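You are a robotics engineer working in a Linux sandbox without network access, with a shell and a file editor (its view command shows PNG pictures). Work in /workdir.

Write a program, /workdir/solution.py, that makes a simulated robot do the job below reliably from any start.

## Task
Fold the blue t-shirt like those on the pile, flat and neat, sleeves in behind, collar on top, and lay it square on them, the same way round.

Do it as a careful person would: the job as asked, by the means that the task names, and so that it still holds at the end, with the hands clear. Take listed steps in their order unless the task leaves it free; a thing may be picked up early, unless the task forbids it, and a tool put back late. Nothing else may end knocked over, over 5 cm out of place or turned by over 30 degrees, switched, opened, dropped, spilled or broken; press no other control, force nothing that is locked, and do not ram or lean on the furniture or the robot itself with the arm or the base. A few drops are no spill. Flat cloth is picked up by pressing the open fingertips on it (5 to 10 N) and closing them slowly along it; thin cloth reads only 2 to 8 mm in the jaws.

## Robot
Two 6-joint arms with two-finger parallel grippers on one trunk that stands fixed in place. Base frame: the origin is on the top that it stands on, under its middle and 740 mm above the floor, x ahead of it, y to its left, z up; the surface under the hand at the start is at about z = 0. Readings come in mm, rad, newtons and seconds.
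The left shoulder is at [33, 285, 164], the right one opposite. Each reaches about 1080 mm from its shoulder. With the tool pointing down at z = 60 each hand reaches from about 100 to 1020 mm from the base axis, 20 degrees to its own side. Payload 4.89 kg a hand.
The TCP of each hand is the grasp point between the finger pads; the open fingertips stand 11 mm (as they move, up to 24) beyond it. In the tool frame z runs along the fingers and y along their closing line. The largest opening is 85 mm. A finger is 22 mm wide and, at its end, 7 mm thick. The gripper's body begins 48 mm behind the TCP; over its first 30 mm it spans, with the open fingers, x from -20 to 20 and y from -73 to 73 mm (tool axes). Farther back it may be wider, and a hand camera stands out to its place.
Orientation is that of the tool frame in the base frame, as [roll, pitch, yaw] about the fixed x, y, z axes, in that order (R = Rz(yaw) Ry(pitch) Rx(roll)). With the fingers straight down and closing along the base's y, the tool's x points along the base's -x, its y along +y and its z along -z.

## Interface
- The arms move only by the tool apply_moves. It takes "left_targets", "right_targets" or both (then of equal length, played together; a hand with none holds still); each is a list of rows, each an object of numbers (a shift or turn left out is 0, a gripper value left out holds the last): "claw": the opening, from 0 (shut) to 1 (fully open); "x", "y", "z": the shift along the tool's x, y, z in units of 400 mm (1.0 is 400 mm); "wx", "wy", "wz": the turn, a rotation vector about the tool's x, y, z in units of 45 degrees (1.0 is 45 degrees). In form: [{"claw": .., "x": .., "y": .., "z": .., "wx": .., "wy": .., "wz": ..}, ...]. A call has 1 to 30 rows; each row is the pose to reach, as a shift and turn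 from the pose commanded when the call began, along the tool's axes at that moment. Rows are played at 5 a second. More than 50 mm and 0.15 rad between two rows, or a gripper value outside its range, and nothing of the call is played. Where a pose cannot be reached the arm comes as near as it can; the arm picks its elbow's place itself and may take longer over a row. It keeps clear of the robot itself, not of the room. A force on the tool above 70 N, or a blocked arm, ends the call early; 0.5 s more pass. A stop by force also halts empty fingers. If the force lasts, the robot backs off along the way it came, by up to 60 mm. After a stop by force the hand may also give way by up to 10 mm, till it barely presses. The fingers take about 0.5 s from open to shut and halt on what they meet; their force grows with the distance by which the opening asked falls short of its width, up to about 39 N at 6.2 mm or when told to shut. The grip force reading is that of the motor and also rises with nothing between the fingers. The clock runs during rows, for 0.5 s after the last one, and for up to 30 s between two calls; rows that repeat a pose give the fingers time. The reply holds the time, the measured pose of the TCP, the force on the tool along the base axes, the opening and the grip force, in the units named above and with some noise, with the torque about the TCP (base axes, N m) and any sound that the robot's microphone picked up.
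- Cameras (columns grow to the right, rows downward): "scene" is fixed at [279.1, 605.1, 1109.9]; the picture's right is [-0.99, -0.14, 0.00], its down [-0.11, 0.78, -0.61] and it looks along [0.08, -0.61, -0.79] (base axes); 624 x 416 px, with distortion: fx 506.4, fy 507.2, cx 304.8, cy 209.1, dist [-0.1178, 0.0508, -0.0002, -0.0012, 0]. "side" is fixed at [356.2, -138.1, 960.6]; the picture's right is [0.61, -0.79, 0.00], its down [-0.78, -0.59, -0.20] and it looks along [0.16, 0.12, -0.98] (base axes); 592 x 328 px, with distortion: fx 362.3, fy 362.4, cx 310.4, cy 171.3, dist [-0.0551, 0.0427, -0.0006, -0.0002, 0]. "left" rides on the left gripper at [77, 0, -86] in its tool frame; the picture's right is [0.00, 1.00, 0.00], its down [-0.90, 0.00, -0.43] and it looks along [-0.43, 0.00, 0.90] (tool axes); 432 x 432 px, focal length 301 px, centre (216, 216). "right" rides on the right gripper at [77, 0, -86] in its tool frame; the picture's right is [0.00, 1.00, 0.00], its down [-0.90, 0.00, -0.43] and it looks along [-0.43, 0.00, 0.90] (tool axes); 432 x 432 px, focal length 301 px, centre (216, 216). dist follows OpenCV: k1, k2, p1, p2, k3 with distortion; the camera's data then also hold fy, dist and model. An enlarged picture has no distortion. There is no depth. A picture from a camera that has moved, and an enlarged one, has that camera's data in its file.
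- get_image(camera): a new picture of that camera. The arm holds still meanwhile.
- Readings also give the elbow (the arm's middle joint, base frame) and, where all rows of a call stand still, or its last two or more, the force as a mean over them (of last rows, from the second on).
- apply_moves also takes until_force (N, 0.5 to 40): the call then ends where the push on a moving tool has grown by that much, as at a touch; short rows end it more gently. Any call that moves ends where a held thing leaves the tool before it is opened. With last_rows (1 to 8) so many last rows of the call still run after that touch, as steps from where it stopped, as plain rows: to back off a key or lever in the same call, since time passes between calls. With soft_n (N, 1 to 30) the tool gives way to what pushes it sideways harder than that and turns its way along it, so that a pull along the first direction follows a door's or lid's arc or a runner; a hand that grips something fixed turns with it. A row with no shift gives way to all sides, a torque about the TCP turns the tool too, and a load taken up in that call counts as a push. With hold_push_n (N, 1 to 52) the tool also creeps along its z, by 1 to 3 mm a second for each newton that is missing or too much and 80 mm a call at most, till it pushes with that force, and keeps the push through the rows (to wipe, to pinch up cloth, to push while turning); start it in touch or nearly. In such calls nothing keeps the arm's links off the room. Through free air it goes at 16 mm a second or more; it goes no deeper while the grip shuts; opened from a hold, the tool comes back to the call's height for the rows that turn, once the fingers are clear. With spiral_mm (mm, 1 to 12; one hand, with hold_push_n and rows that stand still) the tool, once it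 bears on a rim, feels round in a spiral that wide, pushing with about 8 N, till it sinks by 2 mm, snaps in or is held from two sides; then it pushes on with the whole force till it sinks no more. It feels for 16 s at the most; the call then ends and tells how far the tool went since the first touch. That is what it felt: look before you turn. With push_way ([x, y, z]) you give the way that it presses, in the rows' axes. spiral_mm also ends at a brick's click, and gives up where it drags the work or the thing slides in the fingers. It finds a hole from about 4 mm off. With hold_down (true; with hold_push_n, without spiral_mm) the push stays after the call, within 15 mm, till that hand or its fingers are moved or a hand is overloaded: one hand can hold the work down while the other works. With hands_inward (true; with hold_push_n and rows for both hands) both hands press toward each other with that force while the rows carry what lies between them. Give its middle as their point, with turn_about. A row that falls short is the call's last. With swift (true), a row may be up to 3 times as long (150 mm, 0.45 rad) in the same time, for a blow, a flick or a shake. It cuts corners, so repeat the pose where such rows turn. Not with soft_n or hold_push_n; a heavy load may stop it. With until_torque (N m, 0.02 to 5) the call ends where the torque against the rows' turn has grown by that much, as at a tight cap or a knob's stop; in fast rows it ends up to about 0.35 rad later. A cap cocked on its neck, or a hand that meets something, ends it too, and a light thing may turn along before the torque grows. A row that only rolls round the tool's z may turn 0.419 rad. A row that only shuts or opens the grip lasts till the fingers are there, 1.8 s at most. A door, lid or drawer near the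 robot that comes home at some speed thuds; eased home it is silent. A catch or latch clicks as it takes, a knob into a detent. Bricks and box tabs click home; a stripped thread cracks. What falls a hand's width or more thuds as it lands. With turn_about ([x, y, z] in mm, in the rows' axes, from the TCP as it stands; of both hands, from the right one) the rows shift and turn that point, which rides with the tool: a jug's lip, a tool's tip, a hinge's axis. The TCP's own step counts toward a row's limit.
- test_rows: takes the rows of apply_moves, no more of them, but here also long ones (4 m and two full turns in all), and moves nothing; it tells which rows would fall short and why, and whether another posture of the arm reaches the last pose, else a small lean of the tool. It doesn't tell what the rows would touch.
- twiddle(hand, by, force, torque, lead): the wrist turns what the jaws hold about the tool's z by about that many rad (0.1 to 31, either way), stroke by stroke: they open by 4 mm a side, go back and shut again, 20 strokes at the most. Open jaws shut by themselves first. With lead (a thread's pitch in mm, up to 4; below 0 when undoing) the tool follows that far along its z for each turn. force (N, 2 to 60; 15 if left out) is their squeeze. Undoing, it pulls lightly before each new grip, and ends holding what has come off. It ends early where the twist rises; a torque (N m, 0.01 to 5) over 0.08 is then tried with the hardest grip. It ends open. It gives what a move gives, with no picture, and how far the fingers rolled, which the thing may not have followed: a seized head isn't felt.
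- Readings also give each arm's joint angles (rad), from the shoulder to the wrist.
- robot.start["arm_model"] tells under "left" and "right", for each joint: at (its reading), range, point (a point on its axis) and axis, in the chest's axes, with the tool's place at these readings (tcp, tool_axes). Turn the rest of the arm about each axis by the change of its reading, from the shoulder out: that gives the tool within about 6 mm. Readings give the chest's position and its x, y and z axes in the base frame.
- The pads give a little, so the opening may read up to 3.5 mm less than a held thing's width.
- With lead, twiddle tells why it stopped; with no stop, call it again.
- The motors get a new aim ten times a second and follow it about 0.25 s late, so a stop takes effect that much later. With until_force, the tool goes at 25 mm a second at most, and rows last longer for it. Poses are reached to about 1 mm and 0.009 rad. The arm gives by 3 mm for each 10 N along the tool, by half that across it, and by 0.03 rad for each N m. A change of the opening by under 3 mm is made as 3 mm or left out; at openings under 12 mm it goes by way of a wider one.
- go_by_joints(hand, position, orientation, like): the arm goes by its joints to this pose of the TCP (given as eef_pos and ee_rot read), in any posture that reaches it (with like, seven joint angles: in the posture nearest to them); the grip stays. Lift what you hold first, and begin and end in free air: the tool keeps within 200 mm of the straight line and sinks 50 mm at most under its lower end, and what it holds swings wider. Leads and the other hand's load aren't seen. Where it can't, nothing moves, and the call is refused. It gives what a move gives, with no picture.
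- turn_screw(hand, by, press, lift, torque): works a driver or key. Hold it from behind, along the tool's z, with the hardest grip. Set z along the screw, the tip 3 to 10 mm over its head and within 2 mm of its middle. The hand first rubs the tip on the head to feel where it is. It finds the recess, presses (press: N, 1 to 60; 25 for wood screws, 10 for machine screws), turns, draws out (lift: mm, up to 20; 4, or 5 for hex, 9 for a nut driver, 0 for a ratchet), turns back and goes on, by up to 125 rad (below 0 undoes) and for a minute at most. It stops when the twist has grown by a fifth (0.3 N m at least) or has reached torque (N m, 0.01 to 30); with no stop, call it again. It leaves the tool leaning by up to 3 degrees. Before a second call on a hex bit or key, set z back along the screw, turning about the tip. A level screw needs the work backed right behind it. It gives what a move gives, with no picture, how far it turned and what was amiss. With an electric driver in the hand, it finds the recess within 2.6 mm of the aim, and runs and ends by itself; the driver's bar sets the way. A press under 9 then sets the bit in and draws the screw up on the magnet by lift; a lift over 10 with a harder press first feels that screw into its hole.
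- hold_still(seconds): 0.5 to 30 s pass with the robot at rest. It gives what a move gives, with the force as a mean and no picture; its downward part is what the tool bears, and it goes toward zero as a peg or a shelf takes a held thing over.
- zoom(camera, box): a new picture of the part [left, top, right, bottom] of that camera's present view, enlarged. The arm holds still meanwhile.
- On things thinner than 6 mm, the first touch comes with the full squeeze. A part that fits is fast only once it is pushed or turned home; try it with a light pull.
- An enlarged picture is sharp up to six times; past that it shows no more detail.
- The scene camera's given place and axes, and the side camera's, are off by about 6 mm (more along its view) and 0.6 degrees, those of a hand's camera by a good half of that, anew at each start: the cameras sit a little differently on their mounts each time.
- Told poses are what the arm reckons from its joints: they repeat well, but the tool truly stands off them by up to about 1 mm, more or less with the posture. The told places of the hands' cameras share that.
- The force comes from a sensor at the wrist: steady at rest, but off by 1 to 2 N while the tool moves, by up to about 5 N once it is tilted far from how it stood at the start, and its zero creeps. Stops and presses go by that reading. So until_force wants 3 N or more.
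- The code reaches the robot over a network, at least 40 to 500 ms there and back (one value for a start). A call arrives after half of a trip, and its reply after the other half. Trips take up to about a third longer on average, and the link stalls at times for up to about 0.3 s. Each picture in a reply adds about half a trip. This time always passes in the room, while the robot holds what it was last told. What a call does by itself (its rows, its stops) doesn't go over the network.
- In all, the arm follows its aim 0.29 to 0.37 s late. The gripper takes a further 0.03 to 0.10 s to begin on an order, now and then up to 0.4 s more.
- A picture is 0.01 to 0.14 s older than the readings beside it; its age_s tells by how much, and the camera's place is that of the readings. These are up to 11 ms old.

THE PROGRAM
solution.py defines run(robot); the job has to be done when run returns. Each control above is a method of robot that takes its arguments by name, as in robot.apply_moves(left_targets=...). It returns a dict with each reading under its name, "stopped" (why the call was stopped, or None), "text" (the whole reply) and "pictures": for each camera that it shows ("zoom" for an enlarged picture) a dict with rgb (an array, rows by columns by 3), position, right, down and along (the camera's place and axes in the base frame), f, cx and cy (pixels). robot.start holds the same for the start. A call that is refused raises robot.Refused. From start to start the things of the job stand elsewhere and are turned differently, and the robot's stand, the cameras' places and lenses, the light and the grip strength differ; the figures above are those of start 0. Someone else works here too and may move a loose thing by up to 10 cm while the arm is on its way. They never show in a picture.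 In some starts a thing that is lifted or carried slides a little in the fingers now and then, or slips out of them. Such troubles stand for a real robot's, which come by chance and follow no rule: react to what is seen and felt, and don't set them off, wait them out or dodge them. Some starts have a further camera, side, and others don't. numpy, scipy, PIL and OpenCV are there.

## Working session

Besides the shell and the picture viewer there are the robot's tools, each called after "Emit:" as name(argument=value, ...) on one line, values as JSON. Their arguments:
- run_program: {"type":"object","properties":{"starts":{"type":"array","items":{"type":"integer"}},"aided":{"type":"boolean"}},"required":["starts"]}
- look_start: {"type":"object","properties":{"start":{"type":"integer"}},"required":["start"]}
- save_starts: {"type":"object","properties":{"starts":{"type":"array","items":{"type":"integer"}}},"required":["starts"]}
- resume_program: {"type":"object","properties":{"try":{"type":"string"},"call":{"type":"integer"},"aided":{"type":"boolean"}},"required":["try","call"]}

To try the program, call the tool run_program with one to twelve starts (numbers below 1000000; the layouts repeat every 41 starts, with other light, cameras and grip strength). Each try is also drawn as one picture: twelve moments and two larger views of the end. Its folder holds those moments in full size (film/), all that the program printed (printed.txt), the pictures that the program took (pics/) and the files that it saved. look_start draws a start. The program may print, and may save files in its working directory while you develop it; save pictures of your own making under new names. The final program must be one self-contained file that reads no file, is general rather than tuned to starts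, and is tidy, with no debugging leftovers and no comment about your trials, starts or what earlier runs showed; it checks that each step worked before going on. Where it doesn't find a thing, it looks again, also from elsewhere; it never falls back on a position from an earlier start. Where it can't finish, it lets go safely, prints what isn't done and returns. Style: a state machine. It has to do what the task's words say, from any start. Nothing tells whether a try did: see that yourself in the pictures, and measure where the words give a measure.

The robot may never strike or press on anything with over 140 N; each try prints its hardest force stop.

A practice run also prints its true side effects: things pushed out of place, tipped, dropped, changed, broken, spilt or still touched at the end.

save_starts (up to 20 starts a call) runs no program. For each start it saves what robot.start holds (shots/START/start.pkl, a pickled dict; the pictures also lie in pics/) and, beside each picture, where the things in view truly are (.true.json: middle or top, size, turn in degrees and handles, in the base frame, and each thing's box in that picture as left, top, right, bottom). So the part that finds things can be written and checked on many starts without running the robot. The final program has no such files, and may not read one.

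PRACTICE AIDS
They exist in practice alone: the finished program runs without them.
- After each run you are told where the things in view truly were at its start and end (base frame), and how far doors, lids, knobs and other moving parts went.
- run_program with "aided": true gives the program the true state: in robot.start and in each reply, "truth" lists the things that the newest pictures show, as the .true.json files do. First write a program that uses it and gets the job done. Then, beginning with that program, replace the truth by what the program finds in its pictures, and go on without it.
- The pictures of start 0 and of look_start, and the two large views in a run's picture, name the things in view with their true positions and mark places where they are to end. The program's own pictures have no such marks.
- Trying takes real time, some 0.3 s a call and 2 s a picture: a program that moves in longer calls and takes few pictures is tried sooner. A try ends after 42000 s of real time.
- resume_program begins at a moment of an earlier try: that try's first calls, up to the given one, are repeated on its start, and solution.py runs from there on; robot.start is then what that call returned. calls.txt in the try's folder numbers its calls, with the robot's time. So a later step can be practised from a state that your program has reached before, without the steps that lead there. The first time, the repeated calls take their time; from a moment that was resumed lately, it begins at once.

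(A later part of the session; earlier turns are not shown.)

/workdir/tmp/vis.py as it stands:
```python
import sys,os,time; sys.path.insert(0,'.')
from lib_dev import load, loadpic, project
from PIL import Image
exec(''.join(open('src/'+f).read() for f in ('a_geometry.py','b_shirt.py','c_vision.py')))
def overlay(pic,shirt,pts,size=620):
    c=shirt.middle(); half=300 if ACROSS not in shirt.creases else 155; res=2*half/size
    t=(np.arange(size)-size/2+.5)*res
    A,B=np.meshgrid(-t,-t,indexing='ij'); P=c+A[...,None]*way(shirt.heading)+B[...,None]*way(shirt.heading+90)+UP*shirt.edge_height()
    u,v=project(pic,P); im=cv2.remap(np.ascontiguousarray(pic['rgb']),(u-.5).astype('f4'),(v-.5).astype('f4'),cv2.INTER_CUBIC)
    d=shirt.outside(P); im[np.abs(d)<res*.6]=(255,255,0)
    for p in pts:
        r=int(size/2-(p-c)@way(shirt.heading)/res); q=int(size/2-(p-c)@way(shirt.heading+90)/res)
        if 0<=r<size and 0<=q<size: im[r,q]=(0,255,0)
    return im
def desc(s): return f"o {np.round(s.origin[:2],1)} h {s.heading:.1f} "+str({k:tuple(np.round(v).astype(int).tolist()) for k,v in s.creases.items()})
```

View /workdir/tmp/m1.png

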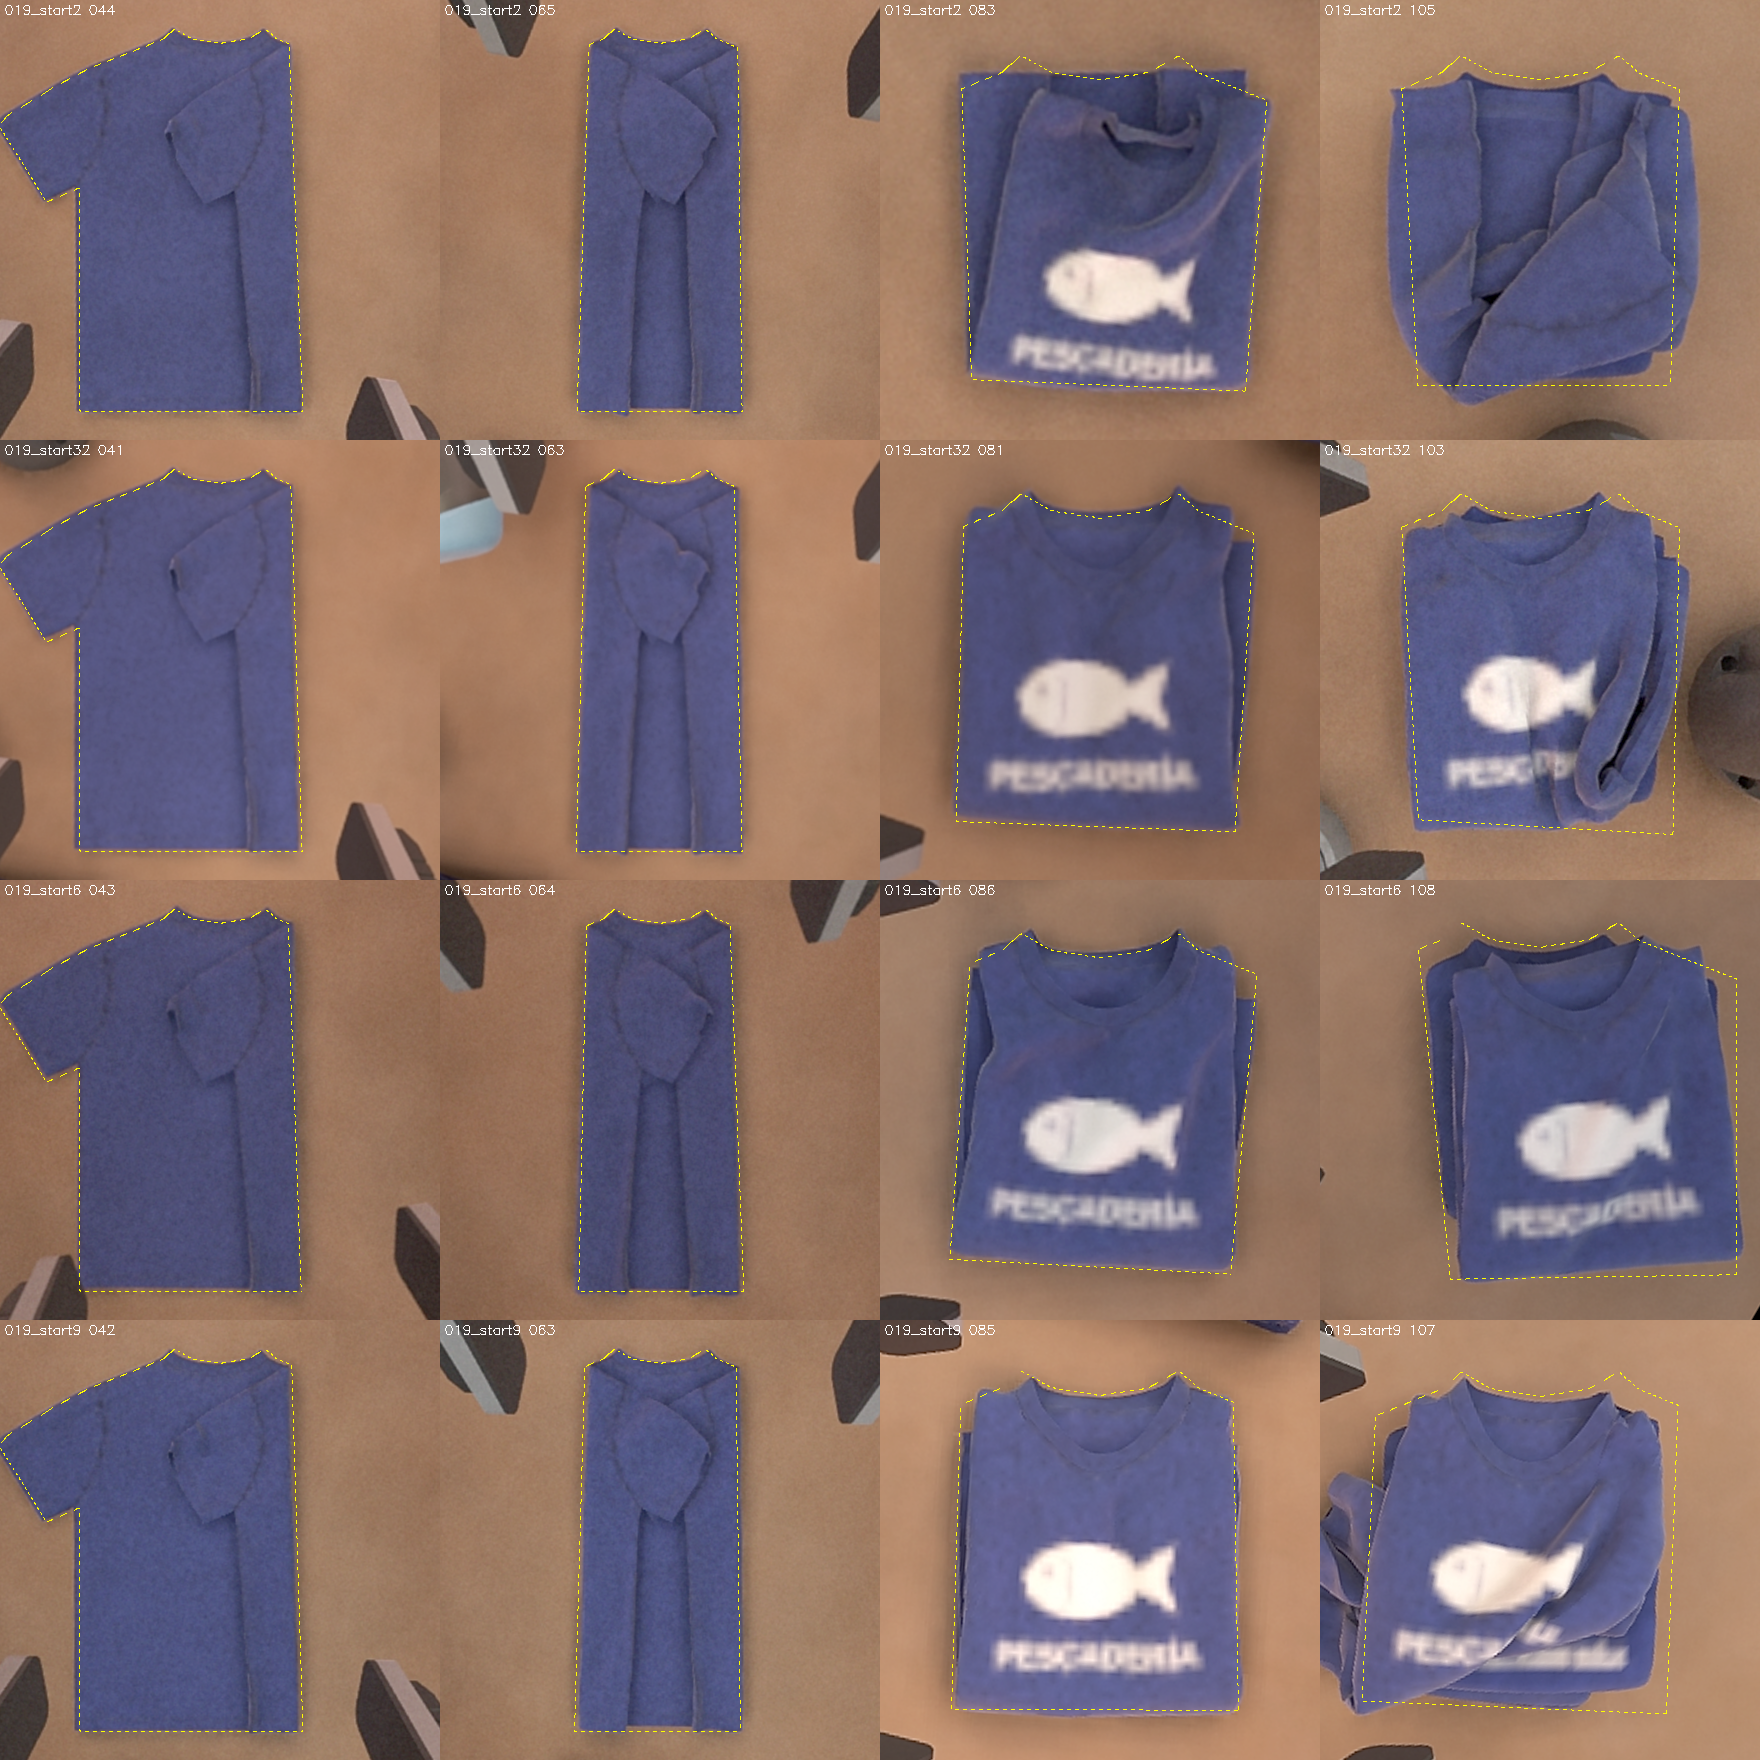

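```bash
cd /workdir && for s in 4 24 27 7 19; do echo "######## $s"; grep -v '^  \[' runs/019_start$s/printed.txt | grep -v 'TRUTH \[' | cut -c1-200 | head -42; done; python3 tmp/stages.py '019_start0' '019_start4' '019_start24' '019_start27'
```

```text
######## 4
VARIANT {'release': 1}
== survey
   pile o [  44.6 -358.3] h -15.0 {1: (95, 95), -1: (95, 95), 0: (226, 226)} box [ 372. -446.] -15.0 226x190 top 60.0
   shirt o [ 344.3 -215.1] h 85.0 {}
== calibrate
   mounts {'left': [0.79, 1.54, -9.68, 0.17, 0.42, -0.36], 'right': [-2.9, 3.73, -6.26, -0.18, 0.54, 0.1]}
== measure_pile
   pile o [  60.7 -369.3] h -14.3 {1: (69, 96), -1: (85, 95), 0: (227, 227)} box [ 389.5 -454.3] -13.2 225x183 top 56.8
      TRUTH {'corners': [[631, 112, 3], [129, 161, 3], [180, -192, 2], [512, -225, 2]], 'top_z': 8, 'neck': [388, 224, 2]}
== inspect
   shirt o [ 346.2 -209.9] h 84.4 {}
   misfit [-2.4 -1.9 -0.4  1.2  1.7]
      TRUTH {'corners': [[631, 112, 3], [129, 161, 3], [180, -192, 2], [512, -225, 2]], 'top_z': 8, 'neck': [388, 224, 2]}
== fold_side
   plan cost 0 margin 33 senses [1 1]
   close-up 1757 [-4.5 -2.  -0.5  0.   1.1]
== inspect
   shirt o [ 350.4 -212.3] h 83.8 {-1: (95, 88)}
   misfit [-4.5 -3.4 -0.8  1.6  2.2]
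      TRUTH {'corners': [[482, 204, 8], [133, 161, 2], [183, -193, 2], [441, -219, 2]], 'top_z': 20, 'neck': [393, 221, 2]}
== fold_side
   plan cost 0 margin 33 senses [1 1]
   close-up 2106 [-46.5  -1.3  -0.2   1.4   4.3]
== inspect
   shirt o [ 351.  -215.1] h 85.0 {1: (98, 89), -1: (96, 90)}
   misfit [-5.7 -3.9 -0.6  2.   3. ]
      TRUTH {'corners': [[478, 204, 8], [307, 225, 5], [257, -202, 9], [445, -218, 2]], 'top_z': 27, 'neck': [389, 220, 2]}
== fold_across
   plan cost 43 margin 9 senses [-1  1]
   close-up 2481 [-58.   -2.4  -0.5   0.7   7.9]
FOLD_ACROSS: a move fell short
== recover
== inspect
   shirt o [373.1 213.9] h -93.8 {1: (109, 101), -1: (78, 89), 0: (224, 225)} box [ 358.7 -124.1] -95.1 228x190 top 0.0
   misfit [-5.3 -2.4  0.   2.4  4.6]
      TRUTH {'corners': [[462, -20, 16], [274, -10, 5], [262, -213, 24], [445, -216, 2]], 'top_z': 37, 'neck': [348, -223, 2]}
== stack
   plan cost 18 margin 10 senses [ 1 -1]
   close-up 2504 [-46.5   1.4   2.5   4.2  15.1]
   pile o [  60.  -372.2] h -14.0 {1: (71, 94), -1: (82, 95), 0: (226, 226)} box [ 388.7 -455.6] -13.3 226x182 top 56.8
== verify
      TRUTH {'corners': [[506, -404, 83], [309, -340, 85], [263, -525, 68], [463, -564, 89]], 'top_z': 97, 'neck': [487, -486, 64]}
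######## 24
VARIANT {'release': 1}
== survey
   pile o [ -18.6 -274.1] h -20.0 {1: (95, 95), -1: (95, 95), 0: (226, 226)} box [ 300. -390.] -20.0 226x190 top 60.0
   shirt o [ 351.7 -247.1] h 95.0 {}
== calibrate
   mounts {'left': [2.4, 4.33, 3.81, -0.05, 0.49, -0.73], 'right': [-2.95, -3.96, 5.77, -0.26, -0.28, -0.46]}
== measure_pile
   pile o [  14.7 -235.4] h -27.1 {1: (77, 94), -1: (84, 95), 0: (228, 223)} box [ 315.9 -390.8] -26.7 226x183 top 55.8
      TRUTH {'corners': [[517, -227, 2], [577, 124, 3], [73, 87, 3], [185, -252, 2]], 'top_z': 8, 'neck': [318, 193, 2]}
== inspect
   shirt o [ 354.2 -240.9] h 94.7 {}
   misfit [-2.4 -2.  -0.5  1.   1.4]
      TRUTH {'corners': [[517, -227, 2], [577, 124, 3], [73, 87, 3], [185, -252, 2]], 'top_z': 8, 'neck': [318, 193, 2]}
== fold_side
   plan cost 0 margin 10 senses [1 1]
   close-up 1647 [-4.2 -3.6 -3.3 -0.3  0.6]
== inspect
   shirt o [ 357.  -243.8] h 94.1 {-1: (97, 87)}
   misfit [-4.9 -3.8 -0.9  1.7  2.4]
      TRUTH {'corners': [[447, -234, 2], [414, 190, 10], [79, 87, 2], [189, -252, 2]], 'top_z': 23, 'neck': [325, 192, 2]}
== fold_side
   plan cost 0 margin 10 senses [1 1]
   close-up 1999 [-2.5 -1.2 -0.5  0.3  2.7]
FOLD_SIDE: a hand holds no cloth
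== recover
== inspect
   shirt o [ 361.3 -242.1] h 94.4 {-1: (95, 83)}
   misfit [-10.3  -5.9  -0.8   2.    3.1]
      TRUTH {'corners': [[448, -233, 2], [411, 190, 8], [91, 83, 4], [191, -253, 3]], 'top_z': 22, 'neck': [321, 190, 2]}
== fold_side
   plan cost 0 margin 10 senses [1 1]
   close-up 1980 [-7.6 -0.8  0.3  2.2  5.3]
== inspect
   shirt o [ 363.5 -243.7] h 95.7 {1: (90, 90), -1: (95, 89)}
   misfit [-7.1 -4.7 -0.5  2.1  2.8]
      TRUTH {'corners': [[453, -231, 13], [410, 190, 9], [239, 181, 4], [273, -248, 2]], 'top_z': 26, 'neck': [321, 190, 2]}
== fold_across
   plan cost 64 margin 8 senses [-1  1]
   close-up 2144 [-24.9  -1.3   0.2   1.3   7.1]
== inspect
   shirt o [285.7 162.2] h -78.7 {1: (109, 88), -1: (87, 93), 0: (225, 218)} box [ 352.2 -168. ] -80.5 230x184 top 0.0
   misfit [-11.1  -3.9   0.1   2.2   4.9]
######## 27
VARIANT {'release': 1}
== survey
   pile o [ -39. -422.] h 0.0 {1: (95, 95), -1: (95, 95), 0: (226, 226)} box [ 300. -422.] 0.0 226x190 top 60.0
   shirt o [ 367.7 -239.1] h 95.0 {}
== calibrate
   mounts {'left': [0.46, 1.47, 5.84, -0.31, 0.3, 0.68], 'right': [-1.83, -0.21, -0.39, 0.44, -0.17, 0.2]}
== measure_pile
   pile o [ -42.6 -422. ] h -0.2 {1: (77, 93), -1: (84, 95), 0: (228, 222)} box [ 295.7 -424.7] 0.2 227x183 top 54.9
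      TRUTH {'corners': [[532, -224, 2], [592, 127, 3], [88, 90, 3], [200, -249, 2]], 'top_z': 8, 'neck': [333, 196, 2]}
== inspect
   shirt o [ 364.  -237.5] h 93.8 {}
   misfit [-2.2 -1.8 -0.2  1.3  1.9]
      TRUTH {'corners': [[532, -224, 2], [592, 127, 3], [88, 90, 3], [200, -249, 2]], 'top_z': 8, 'neck': [333, 196, 2]}
== fold_side
   plan cost 0 margin 21 senses [1 1]
   close-up 1701 [-1.9  0.4  0.6  1.1  2.1]
== inspect
   shirt o [ 368.5 -239.5] h 93.4 {-1: (93, 90)}
   misfit [-4.  -3.1 -0.7  1.6  2.3]
      TRUTH {'corners': [[461, -231, 6], [430, 193, 8], [93, 90, 2], [204, -250, 2]], 'top_z': 20, 'neck': [339, 194, 2]}
== fold_side
   plan cost 0 margin 16 senses [1 1]
   close-up 2145 [-5.5 -1.6 -0.5  1.2  4.1]
== inspect
   shirt o [ 370.  -242.2] h 94.5 {1: (100, 89), -1: (94, 91)}
   misfit [-6.3 -4.3 -0.6  2.   2.8]
      TRUTH {'corners': [[465, -229, 4], [426, 192, 6], [253, 184, 5], [276, -246, 2]], 'top_z': 24, 'neck': [335, 192, 2]}
== fold_across
   plan cost 44 margin 9 senses [-1  1]
   close-up 2271 [-50.9  -1.5  -0.1   1.1   7.6]
== inspect
   shirt o [326.2 180.9] h -84.9 {1: (104, 100), -1: (93, 91), 0: (223, 226)} box [ 361.2 -155.6] -85.1 227x192 top 0.0
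   misfit [-8.2 -2.4 -0.   2.7  7. ]
      TRUTH {'corners': [[451, -246, 7], [447, -42, 23], [259, -57, 22], [281, -262, 23]], 'top_z': 33, 'neck': [367, -254, 2]}
== stack
   plan cost 7647 margin -29 senses [-1 -1]
STACK: the arms cannot reach
== recover
Not done: the folded shirt is not on the pile.
######## 7
VARIANT {'release': 0}
== survey
   pile o [-191.9   96.6] h -70.0 {1: (95, 95), -1: (95, 95), 0: (226, 226)} box [ -76. -222.] -70.0 226x190 top 60.0
   shirt o [ 220.5 -186.8] h 65.0 {}
== calibrate
   mounts {'left': [-2.74, 2.09, -8.95, -0.21, 0.08, -0.35], 'right': [-0.92, -2.39, 0.67, 0.05, 0.38, -0.22]}
== measure_pile
   pile o [-187.2  102.2] h -70.4 {1: (69, 95), -1: (85, 96), 0: (225, 224)} box [ -75.8 -217.3] -69.5 227x183 top 54.7
      TRUTH {'corners': [[376, -250, 2], [599, 28, 3], [141, 240, 3], [74, -111, 2]], 'top_z': 8, 'neck': [407, 214, 2]}
== inspect
   shirt o [ 227.6 -182.6] h 65.6 {}
   misfit [-2.  -1.4  0.2  1.8  2.3]
      TRUTH {'corners': [[376, -250, 2], [599, 28, 3], [141, 240, 3], [74, -111, 2]], 'top_z': 8, 'neck': [407, 214, 2]}
== fold_side
   plan cost 76 margin 13 senses [ 1 -1]
   close-up 1838 [-3.1 -1.9 -0.4  0.1  0.9]
== inspect
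   shirt o [ 229.8 -185.9] h 64.8 {-1: (99, 88)}
   misfit [-3.9 -3.  -0.5  1.6  3.3]
      TRUTH {'corners': [[315, -223, 13], [490, 164, 10], [148, 238, 2], [78, -112, 2]], 'top_z': 20, 'neck': [414, 209, 2]}
== fold_side
   plan cost 1 margin 10 senses [-1  1]
   close-up 1721 [-10.3   0.5   1.9   2.4   3.5]
FOLD_SIDE: a hand holds no cloth
== recover
== inspect
   shirt o [ 235.8 -188.8] h 65.8 {-1: (93, 88)}
   misfit [-8.9 -5.8 -0.6  2.4  4.7]
      TRUTH {'corners': [[314, -223, 13], [489, 164, 9], [147, 233, 1], [92, -117, 4]], 'top_z': 20, 'neck': [412, 208, 2]}
== fold_side
   plan cost 0 margin 10 senses [-1  1]
   close-up 1656 [-12.   -3.7   1.3   2.6   4.2]
FOLD_SIDE: a hand holds no cloth
== recover
== inspect
   shirt o [ 238.5 -190.9] h 66.4 {-1: (92, 88)}
   misfit [-15.3  -7.1  -0.7   2.8   5. ]
      TRUTH {'corners': [[316, -224, 13], [488, 165, 9], [144, 231, 2], [107, -124, 4]], 'top_z': 20, 'neck': [410, 208, 2]}
== fold_side
   plan cost 0 margin 10 senses [-1  1]
   close-up 1617 [-18.2  -4.9   0.9   3.    4.9]
FOLD_SIDE: a hand holds no cloth
######## 19
VARIANT {'release': 1}
== survey
   pile o [-213.5   95.6] h -60.0 {1: (95, 95), -1: (95, 95), 0: (226, 226)} box [ -44. -198.] -60.0 226x190 top 60.0
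   shirt o [ 188.2 -181.8] h 45.0 {}
== calibrate
   mounts {'left': [-4.92, 1.1, -8.07, 0.22, 0.37, 0.15], 'right': [-1.86, -2.85, -1.33, -0.05, 0.04, 0.03]}
== measure_pile
   pile o [-237.    79.5] h -60.4 {1: (88, 101), -1: (62, 93), 0: (221, 228)} box [ -64.7 -211.7] -61.6 227x186 top 55.6
      TRUTH {'corners': [[605, -126, 3], [262, 244, 3], [66, -54, 2], [292, -299, 2]], 'top_z': 8, 'neck': [498, 119, 2]}
== inspect
   shirt o [ 178.1 -178.5] h 43.1 {}
   misfit [-2.2 -1.7 -0.3  1.1  1.5]
      TRUTH {'corners': [[605, -126, 3], [262, 244, 3], [66, -54, 2], [292, -299, 2]], 'top_z': 8, 'neck': [498, 119, 2]}
== fold_side
   plan cost 26 margin 7 senses [-1 -1]
   close-up 2154 [-0.7 -0.1  0.4  0.7  2.5]
== inspect
   shirt o [ 178. -182.] h 42.5 {-1: (96, 95)}
   misfit [-4.2 -3.2 -0.6  1.3  2.2]
      TRUTH {'corners': [[556, 39, 3], [265, 242, 2], [67, -56, 2], [243, -248, 13]], 'top_z': 30, 'neck': [499, 113, 2]}
== fold_side
   plan cost 5 margin 11 senses [1 1]
   close-up 2018 [-3.4 -1.9 -0.7  0.2  1.6]
== inspect
   shirt o [ 174.9 -181.8] h 43.1 {1: (96, 88), -1: (98, 102)}
   misfit [-7.  -5.2 -0.8  1.7  2.6]
      TRUTH {'corners': [[554, 34, 8], [438, 174, 5], [115, -110, 2], [244, -248, 13]], 'top_z': 25, 'neck': [495, 115, 2]}
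== fold_across
   plan cost 350 margin 7 senses [1 1]
   close-up 1968 [-62.3  -1.6  -0.5   0.7   4. ]
== inspect
   shirt o [490.1 108.8] h -137.8 {1: (102, 98), -1: (93, 94), 0: (233, 224)} box [ 239.9 -121.9] -138.1 223x193 top 0.0
   misfit [-6.  -3.4  0.   2.5  4.4]
      TRUTH {'corners': [[385, -117, 21], [255, 21, 8], [116, -106, 13], [235, -251, 18]], 'top_z': 44, 'neck': [168, -185, 21]}
== stack
   plan cost 392 margin 8 senses [-1 -1]
   close-up 2079 [-8.8 -0.6  1.6  2.6  5.1]
STACK: a move was stopped: stopped in row 4 (right hand): the arm was blocked; the commanded pose is now the measured one
== recover
== inspect
INSPECT: no free way for the arms
== recover
```

View /workdir/tmp/m1.png

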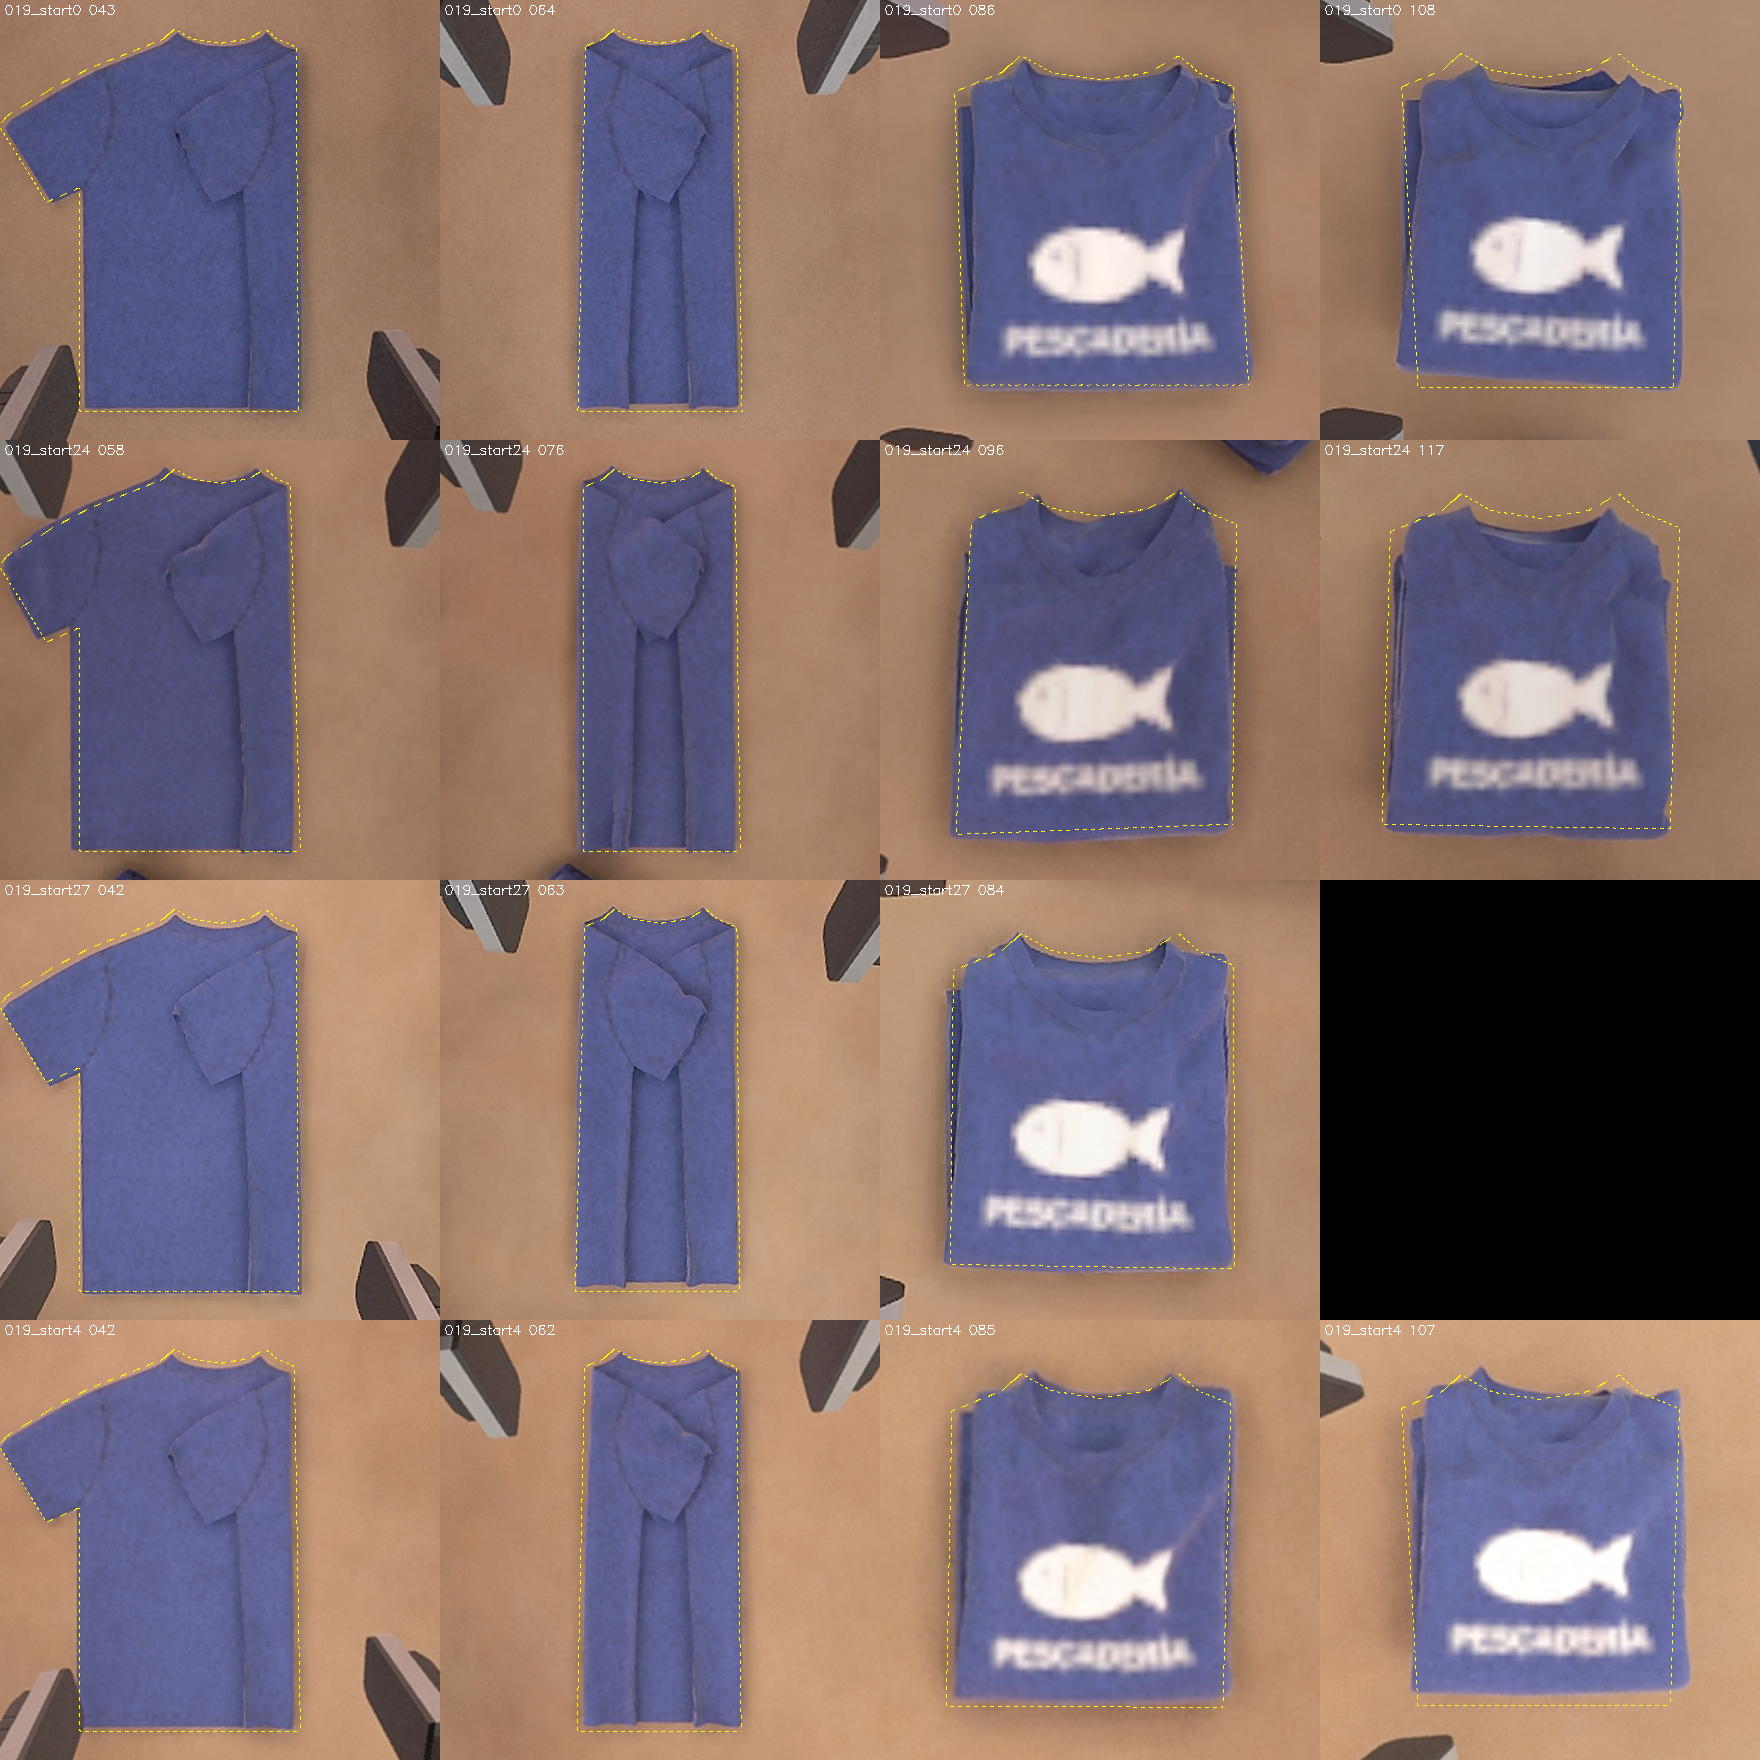

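```bash
cd /workdir && for s in 2 37 4; do echo "######## $s"; grep -B7 -A3 'fell short' runs/019_start$s/printed.txt | cut -c1-260; done; for s in 7 24; do echo "######## $s"; grep -B5 -A1 'holds no cloth' runs/019_start$s/printed.txt | cut -c1-260; done
```

```text
######## 2
  [52] look right w=1088
   close-up 1952 [-4.4 -2.   0.2  1.4  7. ]
  [53] t=117.0 w=1100 n=3  L[291 149   7  -9   0  99] R[429 174   7   9   0  99] err [ 0.9 -0.5  0.5][-0.5 -0.3  0.6] open [34.5 33.5] Fz [1.2 0.9]
  [54] t=118.5 w=1134 n=3 P L[291 149   5 -10   0  99] R[430 174   4   9   0 100] err [ 0.2 -0.3 -1.7][ 0.2  0.1 -3. ] open [34.5 34. ] Fz [5.  3.5]
  [55] t=125.5 w=1361 n=7 P L[294 135   6 -10   0 100] R[432 160   5   9   0 100] err [ 0.9  0.5 -0.7][-0.2  0.2 -0.5] open [4.  4.5] Fz [9.1 6.9]
  [56] t=127.4 w=1423 n=2  L[293 125  41  -9  -3 100] R[433 150  40  10  -3 100] err [-0.9  0.5 -2.5][-1.  -0.3 -4.2] open [4.  2.5] Fz [-0.3 -0.5]
  [57] t=131.1 w=1539 n=18  L[ 342 -168  132   -9  -27   98] R[ 482 -140  136    9  -26  100] err [-13.   70.8  70.6][-14.   76.3  75.8] open [4.  2.5] Fz [0.3 0.1]
FOLD_ACROSS: a move fell short
== recover
  [58] t=133.1 w=1590 n=3  L[ 342 -168  133   -9  -27   99] R[ 482 -140  136    8  -26  100] err [0.2 0.2 0.8][0.5 0.1 0. ] open [50. 50.] Fz [0.2 0.1]
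  [59] t=134.1 w=1596 n=1  L[ 342 -168  139   -9  -27   99] R[ 482 -140  154    8  -26  100] err [ -0.1   0.1 -10.9][-0.2  0.2 -0. ] open [50. 50.] Fz [-0.3 -0.5]
######## 37
  [55] t=135.1 w=1216 n=3 P L[496 230   4  -9   0 -89] R[362 244   5 -11   0  85] err [-0.9 -0.6 -2.1][ 0.6  0.7 -1.3] open [34.8 34.8] Fz [8.5 5. ]
  [56] t=142.2 w=1428 n=7 P L[497 217   6 -10   1 -89] R[361 230   6 -11   0  85] err [0.4 0.5 0.1][ 0.8  0.2 -0.8] open [3.9 3.9] Fz [7.9 6.6]
  [57] t=143.6 w=1471 n=2  L[496 206  42 -10   3 -91] R[358 218  40 -10  -4  85] err [-0.2  0.1 -1.8][-0.4 -0.6 -4.6] open [3.1 3.9] Fz [0.  0.5]
  [58] t=148.1 w=1605 n=18  L[ 462 -163   61   -1   34  -95] R[ 324 -149   63    0  -35   84] err [-1.6 -0.2 -1.6][-1.4  0.7  0.5] open [3.1 3.6] Fz [ 0.4 -0.2]
  [59] t=149.5 w=1647 n=2  L[ 463 -170   21   -1   38  -95] R[ 326 -158   22    1  -38   85] err [ 0.4  0.6 -0.7][ 1.2 -0.6  0.2] open [3.1 3.6] Fz [1.8 0.3]
  [60] t=152.6 w=1737 n=7  L[ 464 -156   32    0   37  -95] R[ 326 -143   31    0  -38   85] err [-0.1 -0.7 -0. ][-0.4  0.2 -0.4] open [34.8 34.8] Fz [0.8 0. ]
  [61] t=154.3 w=1780 n=5  L[ 460 -203   32   -1   37  -95] R[ 323 -183   31    1  -38   85] err [ 1.5 12.2  0.1][ 1.8 19.3 -0.5] open [34.8 34.8] Fz [ 1.  -0.4]
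FOLD_ACROSS: a move fell short
== recover
  [62] t=156.1 w=1815 n=3  L[ 460 -203   32    0   38  -95] R[ 323 -183   31    1  -38   85] err [-0.2 -0.1  0. ][-0.1  0.  -0. ] open [49.9 49.7] Fz [ 0.3 -0.5]
  [63] t=157.9 w=1849 n=3  L[ 460 -202  151   -1   37  -96] R[ 322 -183  150    0  -38   85] err [ 0.1  0.9 -0.1][-1.2  0.2 -0.2] open [49.9 49.7] Fz [-0.1 -1. ]
--
  [73] look right w=1873
   close-up 2251 [-4.1  1.1  2.   3.3 16.4]
  [74] t=185.7 w=1887 n=3  L[ 320 -172    9   -8   -7   87] R[ 472 -180    9    8   -7   88] err [0.8 0.1 0.3][ 0.2 -0.2  0.5] open [46.  46.3] Fz [ 0.4 -0.7]
  [75] t=187.3 w=1935 n=3 P L[ 321 -172    3   -8   -7   87] R[ 471 -179    3    8   -7   88] err [ 1.   0.8 -5.6][-1.5  0.9 -6.3] open [46.  46.3] Fz [4.1 2.8]
  [76] t=190.0 w=2053 n=9 P L[ 322 -152    8   -8  -13   87] R[ 472 -159    7    8  -14   88] err [ 0.8 -0.7 -0. ][ 0.2 -0.1 -1. ] open [6.5 4.4] Fz [7.  7.7]
  [77] t=192.1 w=2131 n=2  L[ 319 -143   75   -7  -10   87] R[ 473 -151   75    7  -17   88] err [-0.4  1.5 -3.3][-0.4  0.2 -2.8] open [4.4 4.4] Fz [-0.2 -1.4]
  [78] t=196.8 w=2251 n=24  L[254 -91 260 -12 -49 102] R[402 -51 259  16 -52 107] err [-16.8   2.1  11.7][  4.8 -32.6   5. ] open [3.9 3.9] Fz [ 1.  -3.9]
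STACK: a move fell short
== recover
  [79] t=198.8 w=2290 n=3  L[254 -91 260 -12 -49 102] R[402 -51 259  16 -52 107] err [-0.3  0.   0. ][0.  0.2 0. ] open [49.9 50.7] Fz [ 1.2 -3.9]
  [80] t=200.1 w=2296 n=1  L[254 -91 260 -12 -49 102] R[402 -51 259  16 -52 107] err [-0.3  0.   0. ][0.  0.2 0. ] open [49.9 50.7] Fz [ 1.2 -3.5]
######## 4
   close-up 2481 [-58.   -2.4  -0.5   0.7   7.9]
  [54] t=118.9 w=1057 n=4  L[461 197   7  -9   0 -94] R[316 209   6  -9   0  85] err [0.2 0.3 0. ][-0.2 -0.4 -0.1] open [33.9 33.9] Fz [0.9 1.3]
  [55] t=120.2 w=1086 n=3 P L[461 196   4  -8   0 -94] R[316 210   5  -9   0  84] err [-0.3 -0.6 -2.5][ 0.7  0.5 -1.9] open [34.8 34.5] Fz [8.  5.2]
  [56] t=127.1 w=1282 n=7 P L[460 183   5  -8   0 -94] R[316 195   6  -9   0  85] err [0.2 0.5 0. ][ 0.8 -0.2 -0.3] open [4.8 4.5] Fz [7.8 6.9]
  [57] t=128.8 w=1329 n=2  L[458 172  41  -9   3 -94] R[313 185  40  -9  -4  84] err [-0.7  0.  -2.6][-0.6 -0.1 -4. ] open [3.9 2.4] Fz [-0.1  0.1]
  [58] t=133.2 w=1450 n=18  L[ 424 -194   61   -2   34  -95] R[ 280 -182   60    1  -30   85] err [-1.1  0.3 -1.2][ 0.7 -0.6 -1.9] open [3.6 2.4] Fz [ 2.7 -0.8]
  [59] t=134.3 w=1484 n=2  L[ 425 -202   23   -7   37  -95] R[ 279 -187   40    2  -30   85] err [-0.1  0.5  0.6][-1.3  3.5 18.4] open [3.9 2.4] Fz [ 3.5 -0.1]
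FOLD_ACROSS: a move fell short
== recover
  [60] t=136.4 w=1539 n=3  L[ 425 -202   22   -7   37  -95] R[ 278 -187   40    2  -30   85] err [ 0.   0.  -0.1][-0.8 -0.4  0. ] open [50.1 50.4] Fz [ 2.7 -0.9]
  [61] t=137.7 w=1571 n=3  L[ 424 -202  149   -7   37  -95] R[ 279 -187  167    2  -30   85] err [-0.5 -0.5 -0.4][0.1 0.  0.5] open [50.1 50.4] Fz [ 1.9 -0.5]
######## 7
  [46] look right w=648
   close-up 1721 [-10.3   0.5   1.9   2.4   3.5]
  [47] t=109.8 w=656 n=3  L[152 212  17   3   0 -25] R[ 100 -101    7    0    0  155] err [ 0.7 -0.2 10.7][-0.5 -0.1  0.4] open [34.1 33.6] Fz [0.  0.7]
  [48] t=111.4 w=676 n=3 P L[152 212  11   3   0 -25] R[ 100 -101    2    0    0  154] err [-0.1  0.  -5.9][-0.2  0.  -5.1] open [34.1 33.6] Fz [-0.5  3.2]
  [49] t=118.7 w=872 n=7 P L[165 206   3   3   0 -25] R[ 113 -107    3    0    0  155] err [ 0.8  0.8 -9.9][ 0.2 -0.  -0. ] open [0.  4.8] Fz [3.7 3. ]
FOLD_SIDE: a hand holds no cloth
== recover
--
  [58] look right w=981
   close-up 1656 [-12.   -3.7   1.3   2.6   4.2]
  [59] t=143.0 w=990 n=3  L[150 207  17   2   0 -24] R[ 104 -106    7    0    0  156] err [ 0.4  0.1 10.2][-0.8  0.2 -0. ] open [34.3 34.3] Fz [0.  0.5]
  [60] t=144.7 w=1008 n=3 P L[150 208  11   2   0 -24] R[ 104 -106    2    0    0  156] err [-0.1  0.1 -6.1][ 0.   0.1 -4.8] open [34.3 34.3] Fz [-0.1  6.1]
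  [61] t=147.5 w=1075 n=7 P L[164 202   2   2   0 -24] R[ 118 -112    3    0    0  156] err [ 0.6 -0.  -9.9][ 0.3 -0.6 -0.2] open [0.  2.4] Fz [8.7 7.9]
FOLD_SIDE: a hand holds no cloth
== recover
--
   close-up 1617 [-18.2  -4.9   0.9   3.    4.9]
  [71] t=171.5 w=1197 n=3  L[149 204  17   1   0 -23] R[ 106 -109    7    0    0  156] err [ 0.9 -0.2 10. ][-0.7  0.  -0. ] open [33.6 34.1] Fz [0.2 0.2]
  [72] t=173.1 w=1223 n=3 P L[150 203  11   1   0 -23] R[ 106 -109    2    0    0  156] err [ 0.4 -0.6 -5.3][-0.1  0.3 -4.8] open [33.6 34.1] Fz [0.1 5.1]
  [73] t=176.0 w=1285 n=7 P L[163 198   3   2   0 -24] R[ 120 -115    3    0    0  156] err [ 0.1  0.4 -9.8][ 0.7  0.1 -0.5] open [1.7 2.4] Fz [6.8 7.5]
  [74] t=177.4 w=1346 n=2  L[171 195  37   1   5 -23] R[ 125 -118   13    0   -5  157] err [-1.2  1.1 -2.3][-0.4 -0.3 -2.3] open [1.2 2.4] Fz [-0.2 -0.2]
FOLD_SIDE: a hand holds no cloth
== recover
######## 24
  [38] look right w=551
   close-up 1999 [-2.5 -1.2 -0.5  0.3  2.7]
  [39] t=88.1 w=558 n=3  L[  93   65    7    0    0 -176] R[ 203 -232   16    1    0 -176] err [0.  0.5 0.2][0.4 0.3 9.8] open [33.7 34. ] Fz [0.9 0.4]
  [40] t=89.6 w=578 n=3 P L[  93   64    2    0    0 -176] R[ 203 -233   11    1    0 -176] err [ 0.1 -0.4 -4.4][-0.4 -0.1 -5.7] open [33.7 34. ] Fz [ 1.2 -0.2]
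  [41] t=92.2 w=640 n=7 P L[ 108   65    2    0    0 -176] R[ 217 -232    3    1    0 -176] err [-0.3 -0.2 -1.6][-0.1 -0.2 -9.5] open [3.3 0. ] Fz [7.5 3.2]
FOLD_SIDE: a hand holds no cloth
== recover
```

```bash
cd /workdir && for s in 7 19; do echo "######## $s"; grep -B10 -A3 'was stopped' runs/019_start$s/printed.txt | cut -c1-260; done; ls runs/019_start7 runs/019_start7/film; head -5 runs/019_start7/calls.txt | cut -c1-300
```

```text
######## 7
  [112] t=275.4 w=2297 n=24  L[321 131 259 -10   7 -11] R[  75 -186  219    6    7  170] err [ 1.7  0.5 -1.2][-0.  -0.2  0.3] open [46.3 46.3] Fz [-0.4  0.9]
  [113] t=281.2 w=2301 n=24  L[ 306 -218   64  -21   14 -112] R[ 158 -153   64  -15   14 -109] err [-0.9  0.9 -0.6][ 0.4  0.5 -0.6] open [46.3 46.3] Fz [-1.   0.9]
  [114] look left w=2302
  [115] look right w=2303
   close-up 2108 [-1.5  1.1  2.7  8.4 34.9]
  [116] t=283.9 w=2314 n=3  L[ 306 -221    9  -23    6 -112] R[ 158 -155    9  -16    6 -109] err [-0.1 -0.9  0.6][-0.4 -0.1  0.4] open [46.3 46.3] Fz [0.9 1.7]
  [117] t=285.6 w=2350 n=3 P L[ 305 -220    5  -23    7 -112] R[ 157 -155    7  -16    7 -109] err [-1.7  1.  -4. ][-0.5  0.6 -2.1] open [46.3 46.3] Fz [1.9 2.2]
  [118] t=288.4 w=2407 n=9 P L[ 312 -201    8  -23   13 -111] R[ 164 -135    9  -16   14 -109] err [-0.8  0.7 -2.2][-0.2  0.7 -2.7] open [7.9 7.9] Fz [6.4 7.9]
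  [119] t=290.5 w=2453 n=2  L[ 318 -193   78  -14   15 -113] R[ 168 -129   79   -6   13 -111] err [-0.2  0.4 -2.3][-0.6 -0.2 -1.4] open [4.3 7.2] Fz [-0.8  0.2]
  [120] t=295.7 w=2533 n=22  L[ -7 -50 268  -2  31 -68] R[-157 -107  267    5   26  -70] err [ 53.2 -15.2   2.6][53.2 -6.9  3.8] open [4.3 6.7] Fz [-0.6  0.1]
STACK: a move was stopped: stopped in row 22 (right hand): the arm was blocked; the commanded pose is now the measured one
== recover
  [121] t=297.7 w=2561 n=3  L[ -6 -50 268  -2  30 -68] R[-157 -107  266    5   26  -70] err [ 0.9 -0.3 -0.1][ 0.3  0.3 -0.2] open [50.4 49.9] Fz [-0.5  0.7]
  [122] t=298.9 w=2577 n=1  L[ -6 -50 268  -2  30 -68] R[-157 -106  266    5   26  -70] err [ 0.5  0.2 -0.1][ 0.3  0.4 -0.2] open [50.4 49.9] Fz [-0.1  1. ]
######## 19
  [65] t=143.9 w=1625 n=20  L[ 229 -232   63   17  -14   50] R[ 126 -115   64    7  -14   42] err [-4.6  2.  -2. ][-1.8  0.8 -0.3] open [46.4 46.4] Fz [1.4 1.1]
  [66] look left w=1626
  [67] look right w=1626
   close-up 2079 [-8.8 -0.6  1.6  2.6  5.1]
  [68] t=145.4 w=1640 n=3  L[ 235 -237    9   19   -6   51] R[ 127 -116    8    3   -7   42] err [ 0.4 -0.7  0.5][ 0.2 -0.1 -0.1] open [46.4 46.4] Fz [1.8 1.4]
  [69] t=146.7 w=1678 n=3 P L[ 235 -236    6   19   -6   51] R[ 127 -117    6    3   -7   42] err [-0.5  0.9 -2.9][ 0.  -0.5 -2.5] open [46.4 46.4] Fz [2.2 1.5]
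  [70] t=149.2 w=1767 n=9 P L[ 248 -221    8   18  -14   51] R[ 143 -102    6    3  -14   42] err [-0.9  0.8 -3.1][ 0.7  1.3 -5.2] open [8.2 6.6] Fz [6.9 3.1]
  [71] t=150.4 w=1806 n=2  L[ 255 -215   75   14   -6   46] R[149 -97  75   1 -12  41] err [ 0.3  0.6 -1.4][ 0.4  0.3 -1.4] open [6.6 6.2] Fz [0.2 0.1]
  [72] t=155.1 w=1935 n=20  L[ 47 -73 259   3 -26 111] R[-102 -130  259   -7  -16  110] err [-0.1  0.1 -0.8][-0.6 -1.5 -0.1] open [6.6 5.9] Fz [0.6 1.2]
  [73] t=156.3 w=1972 n=20  L[ 25 -56 260   0 -28 109] R[-121 -109  257  -10  -23  109] err [ -0.9 136.8 154.7][ -5.7 156.2 152.7] open [6.6 4.7] Fz [0.7 0.6]
STACK: a move was stopped: stopped in row 4 (right hand): the arm was blocked; the commanded pose is now the measured one
== recover
  [74] t=157.8 w=2013 n=3  L[ 27 -56 259   0 -28 109] R[-121 -108  259  -10  -24  109] err [ 1.9 -0.1 -0.2][-0.2  0.9  1.3] open [49.9 50.3] Fz [1.4 1.7]
  [75] t=158.8 w=2036 n=1  L[ 25 -56 260   0 -28 110] R[-121 -109  256  -10  -23  109] err [-0.3 -0.2 -0.1][ 0.3 -0.2 -0.8] open [49.9 50.3] Fz [1.2 1.7]
runs/019_start7:
calls.txt
film
film.png
pics
printed.txt
solution.py

runs/019_start7/film:
00_0s.png
01_15s.png
02_32s.png
03_56s.png
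04_78s.png
05_94s.png
06_119s.png
07_145s.png
08_176s.png
09_226s.png
10_268s.png
11_306s.png
1 3.0 s apply_moves
2 3.3 s get_image
3 3.9 s get_image
4 4.5 s get_image
5 5.1 s get_image
```

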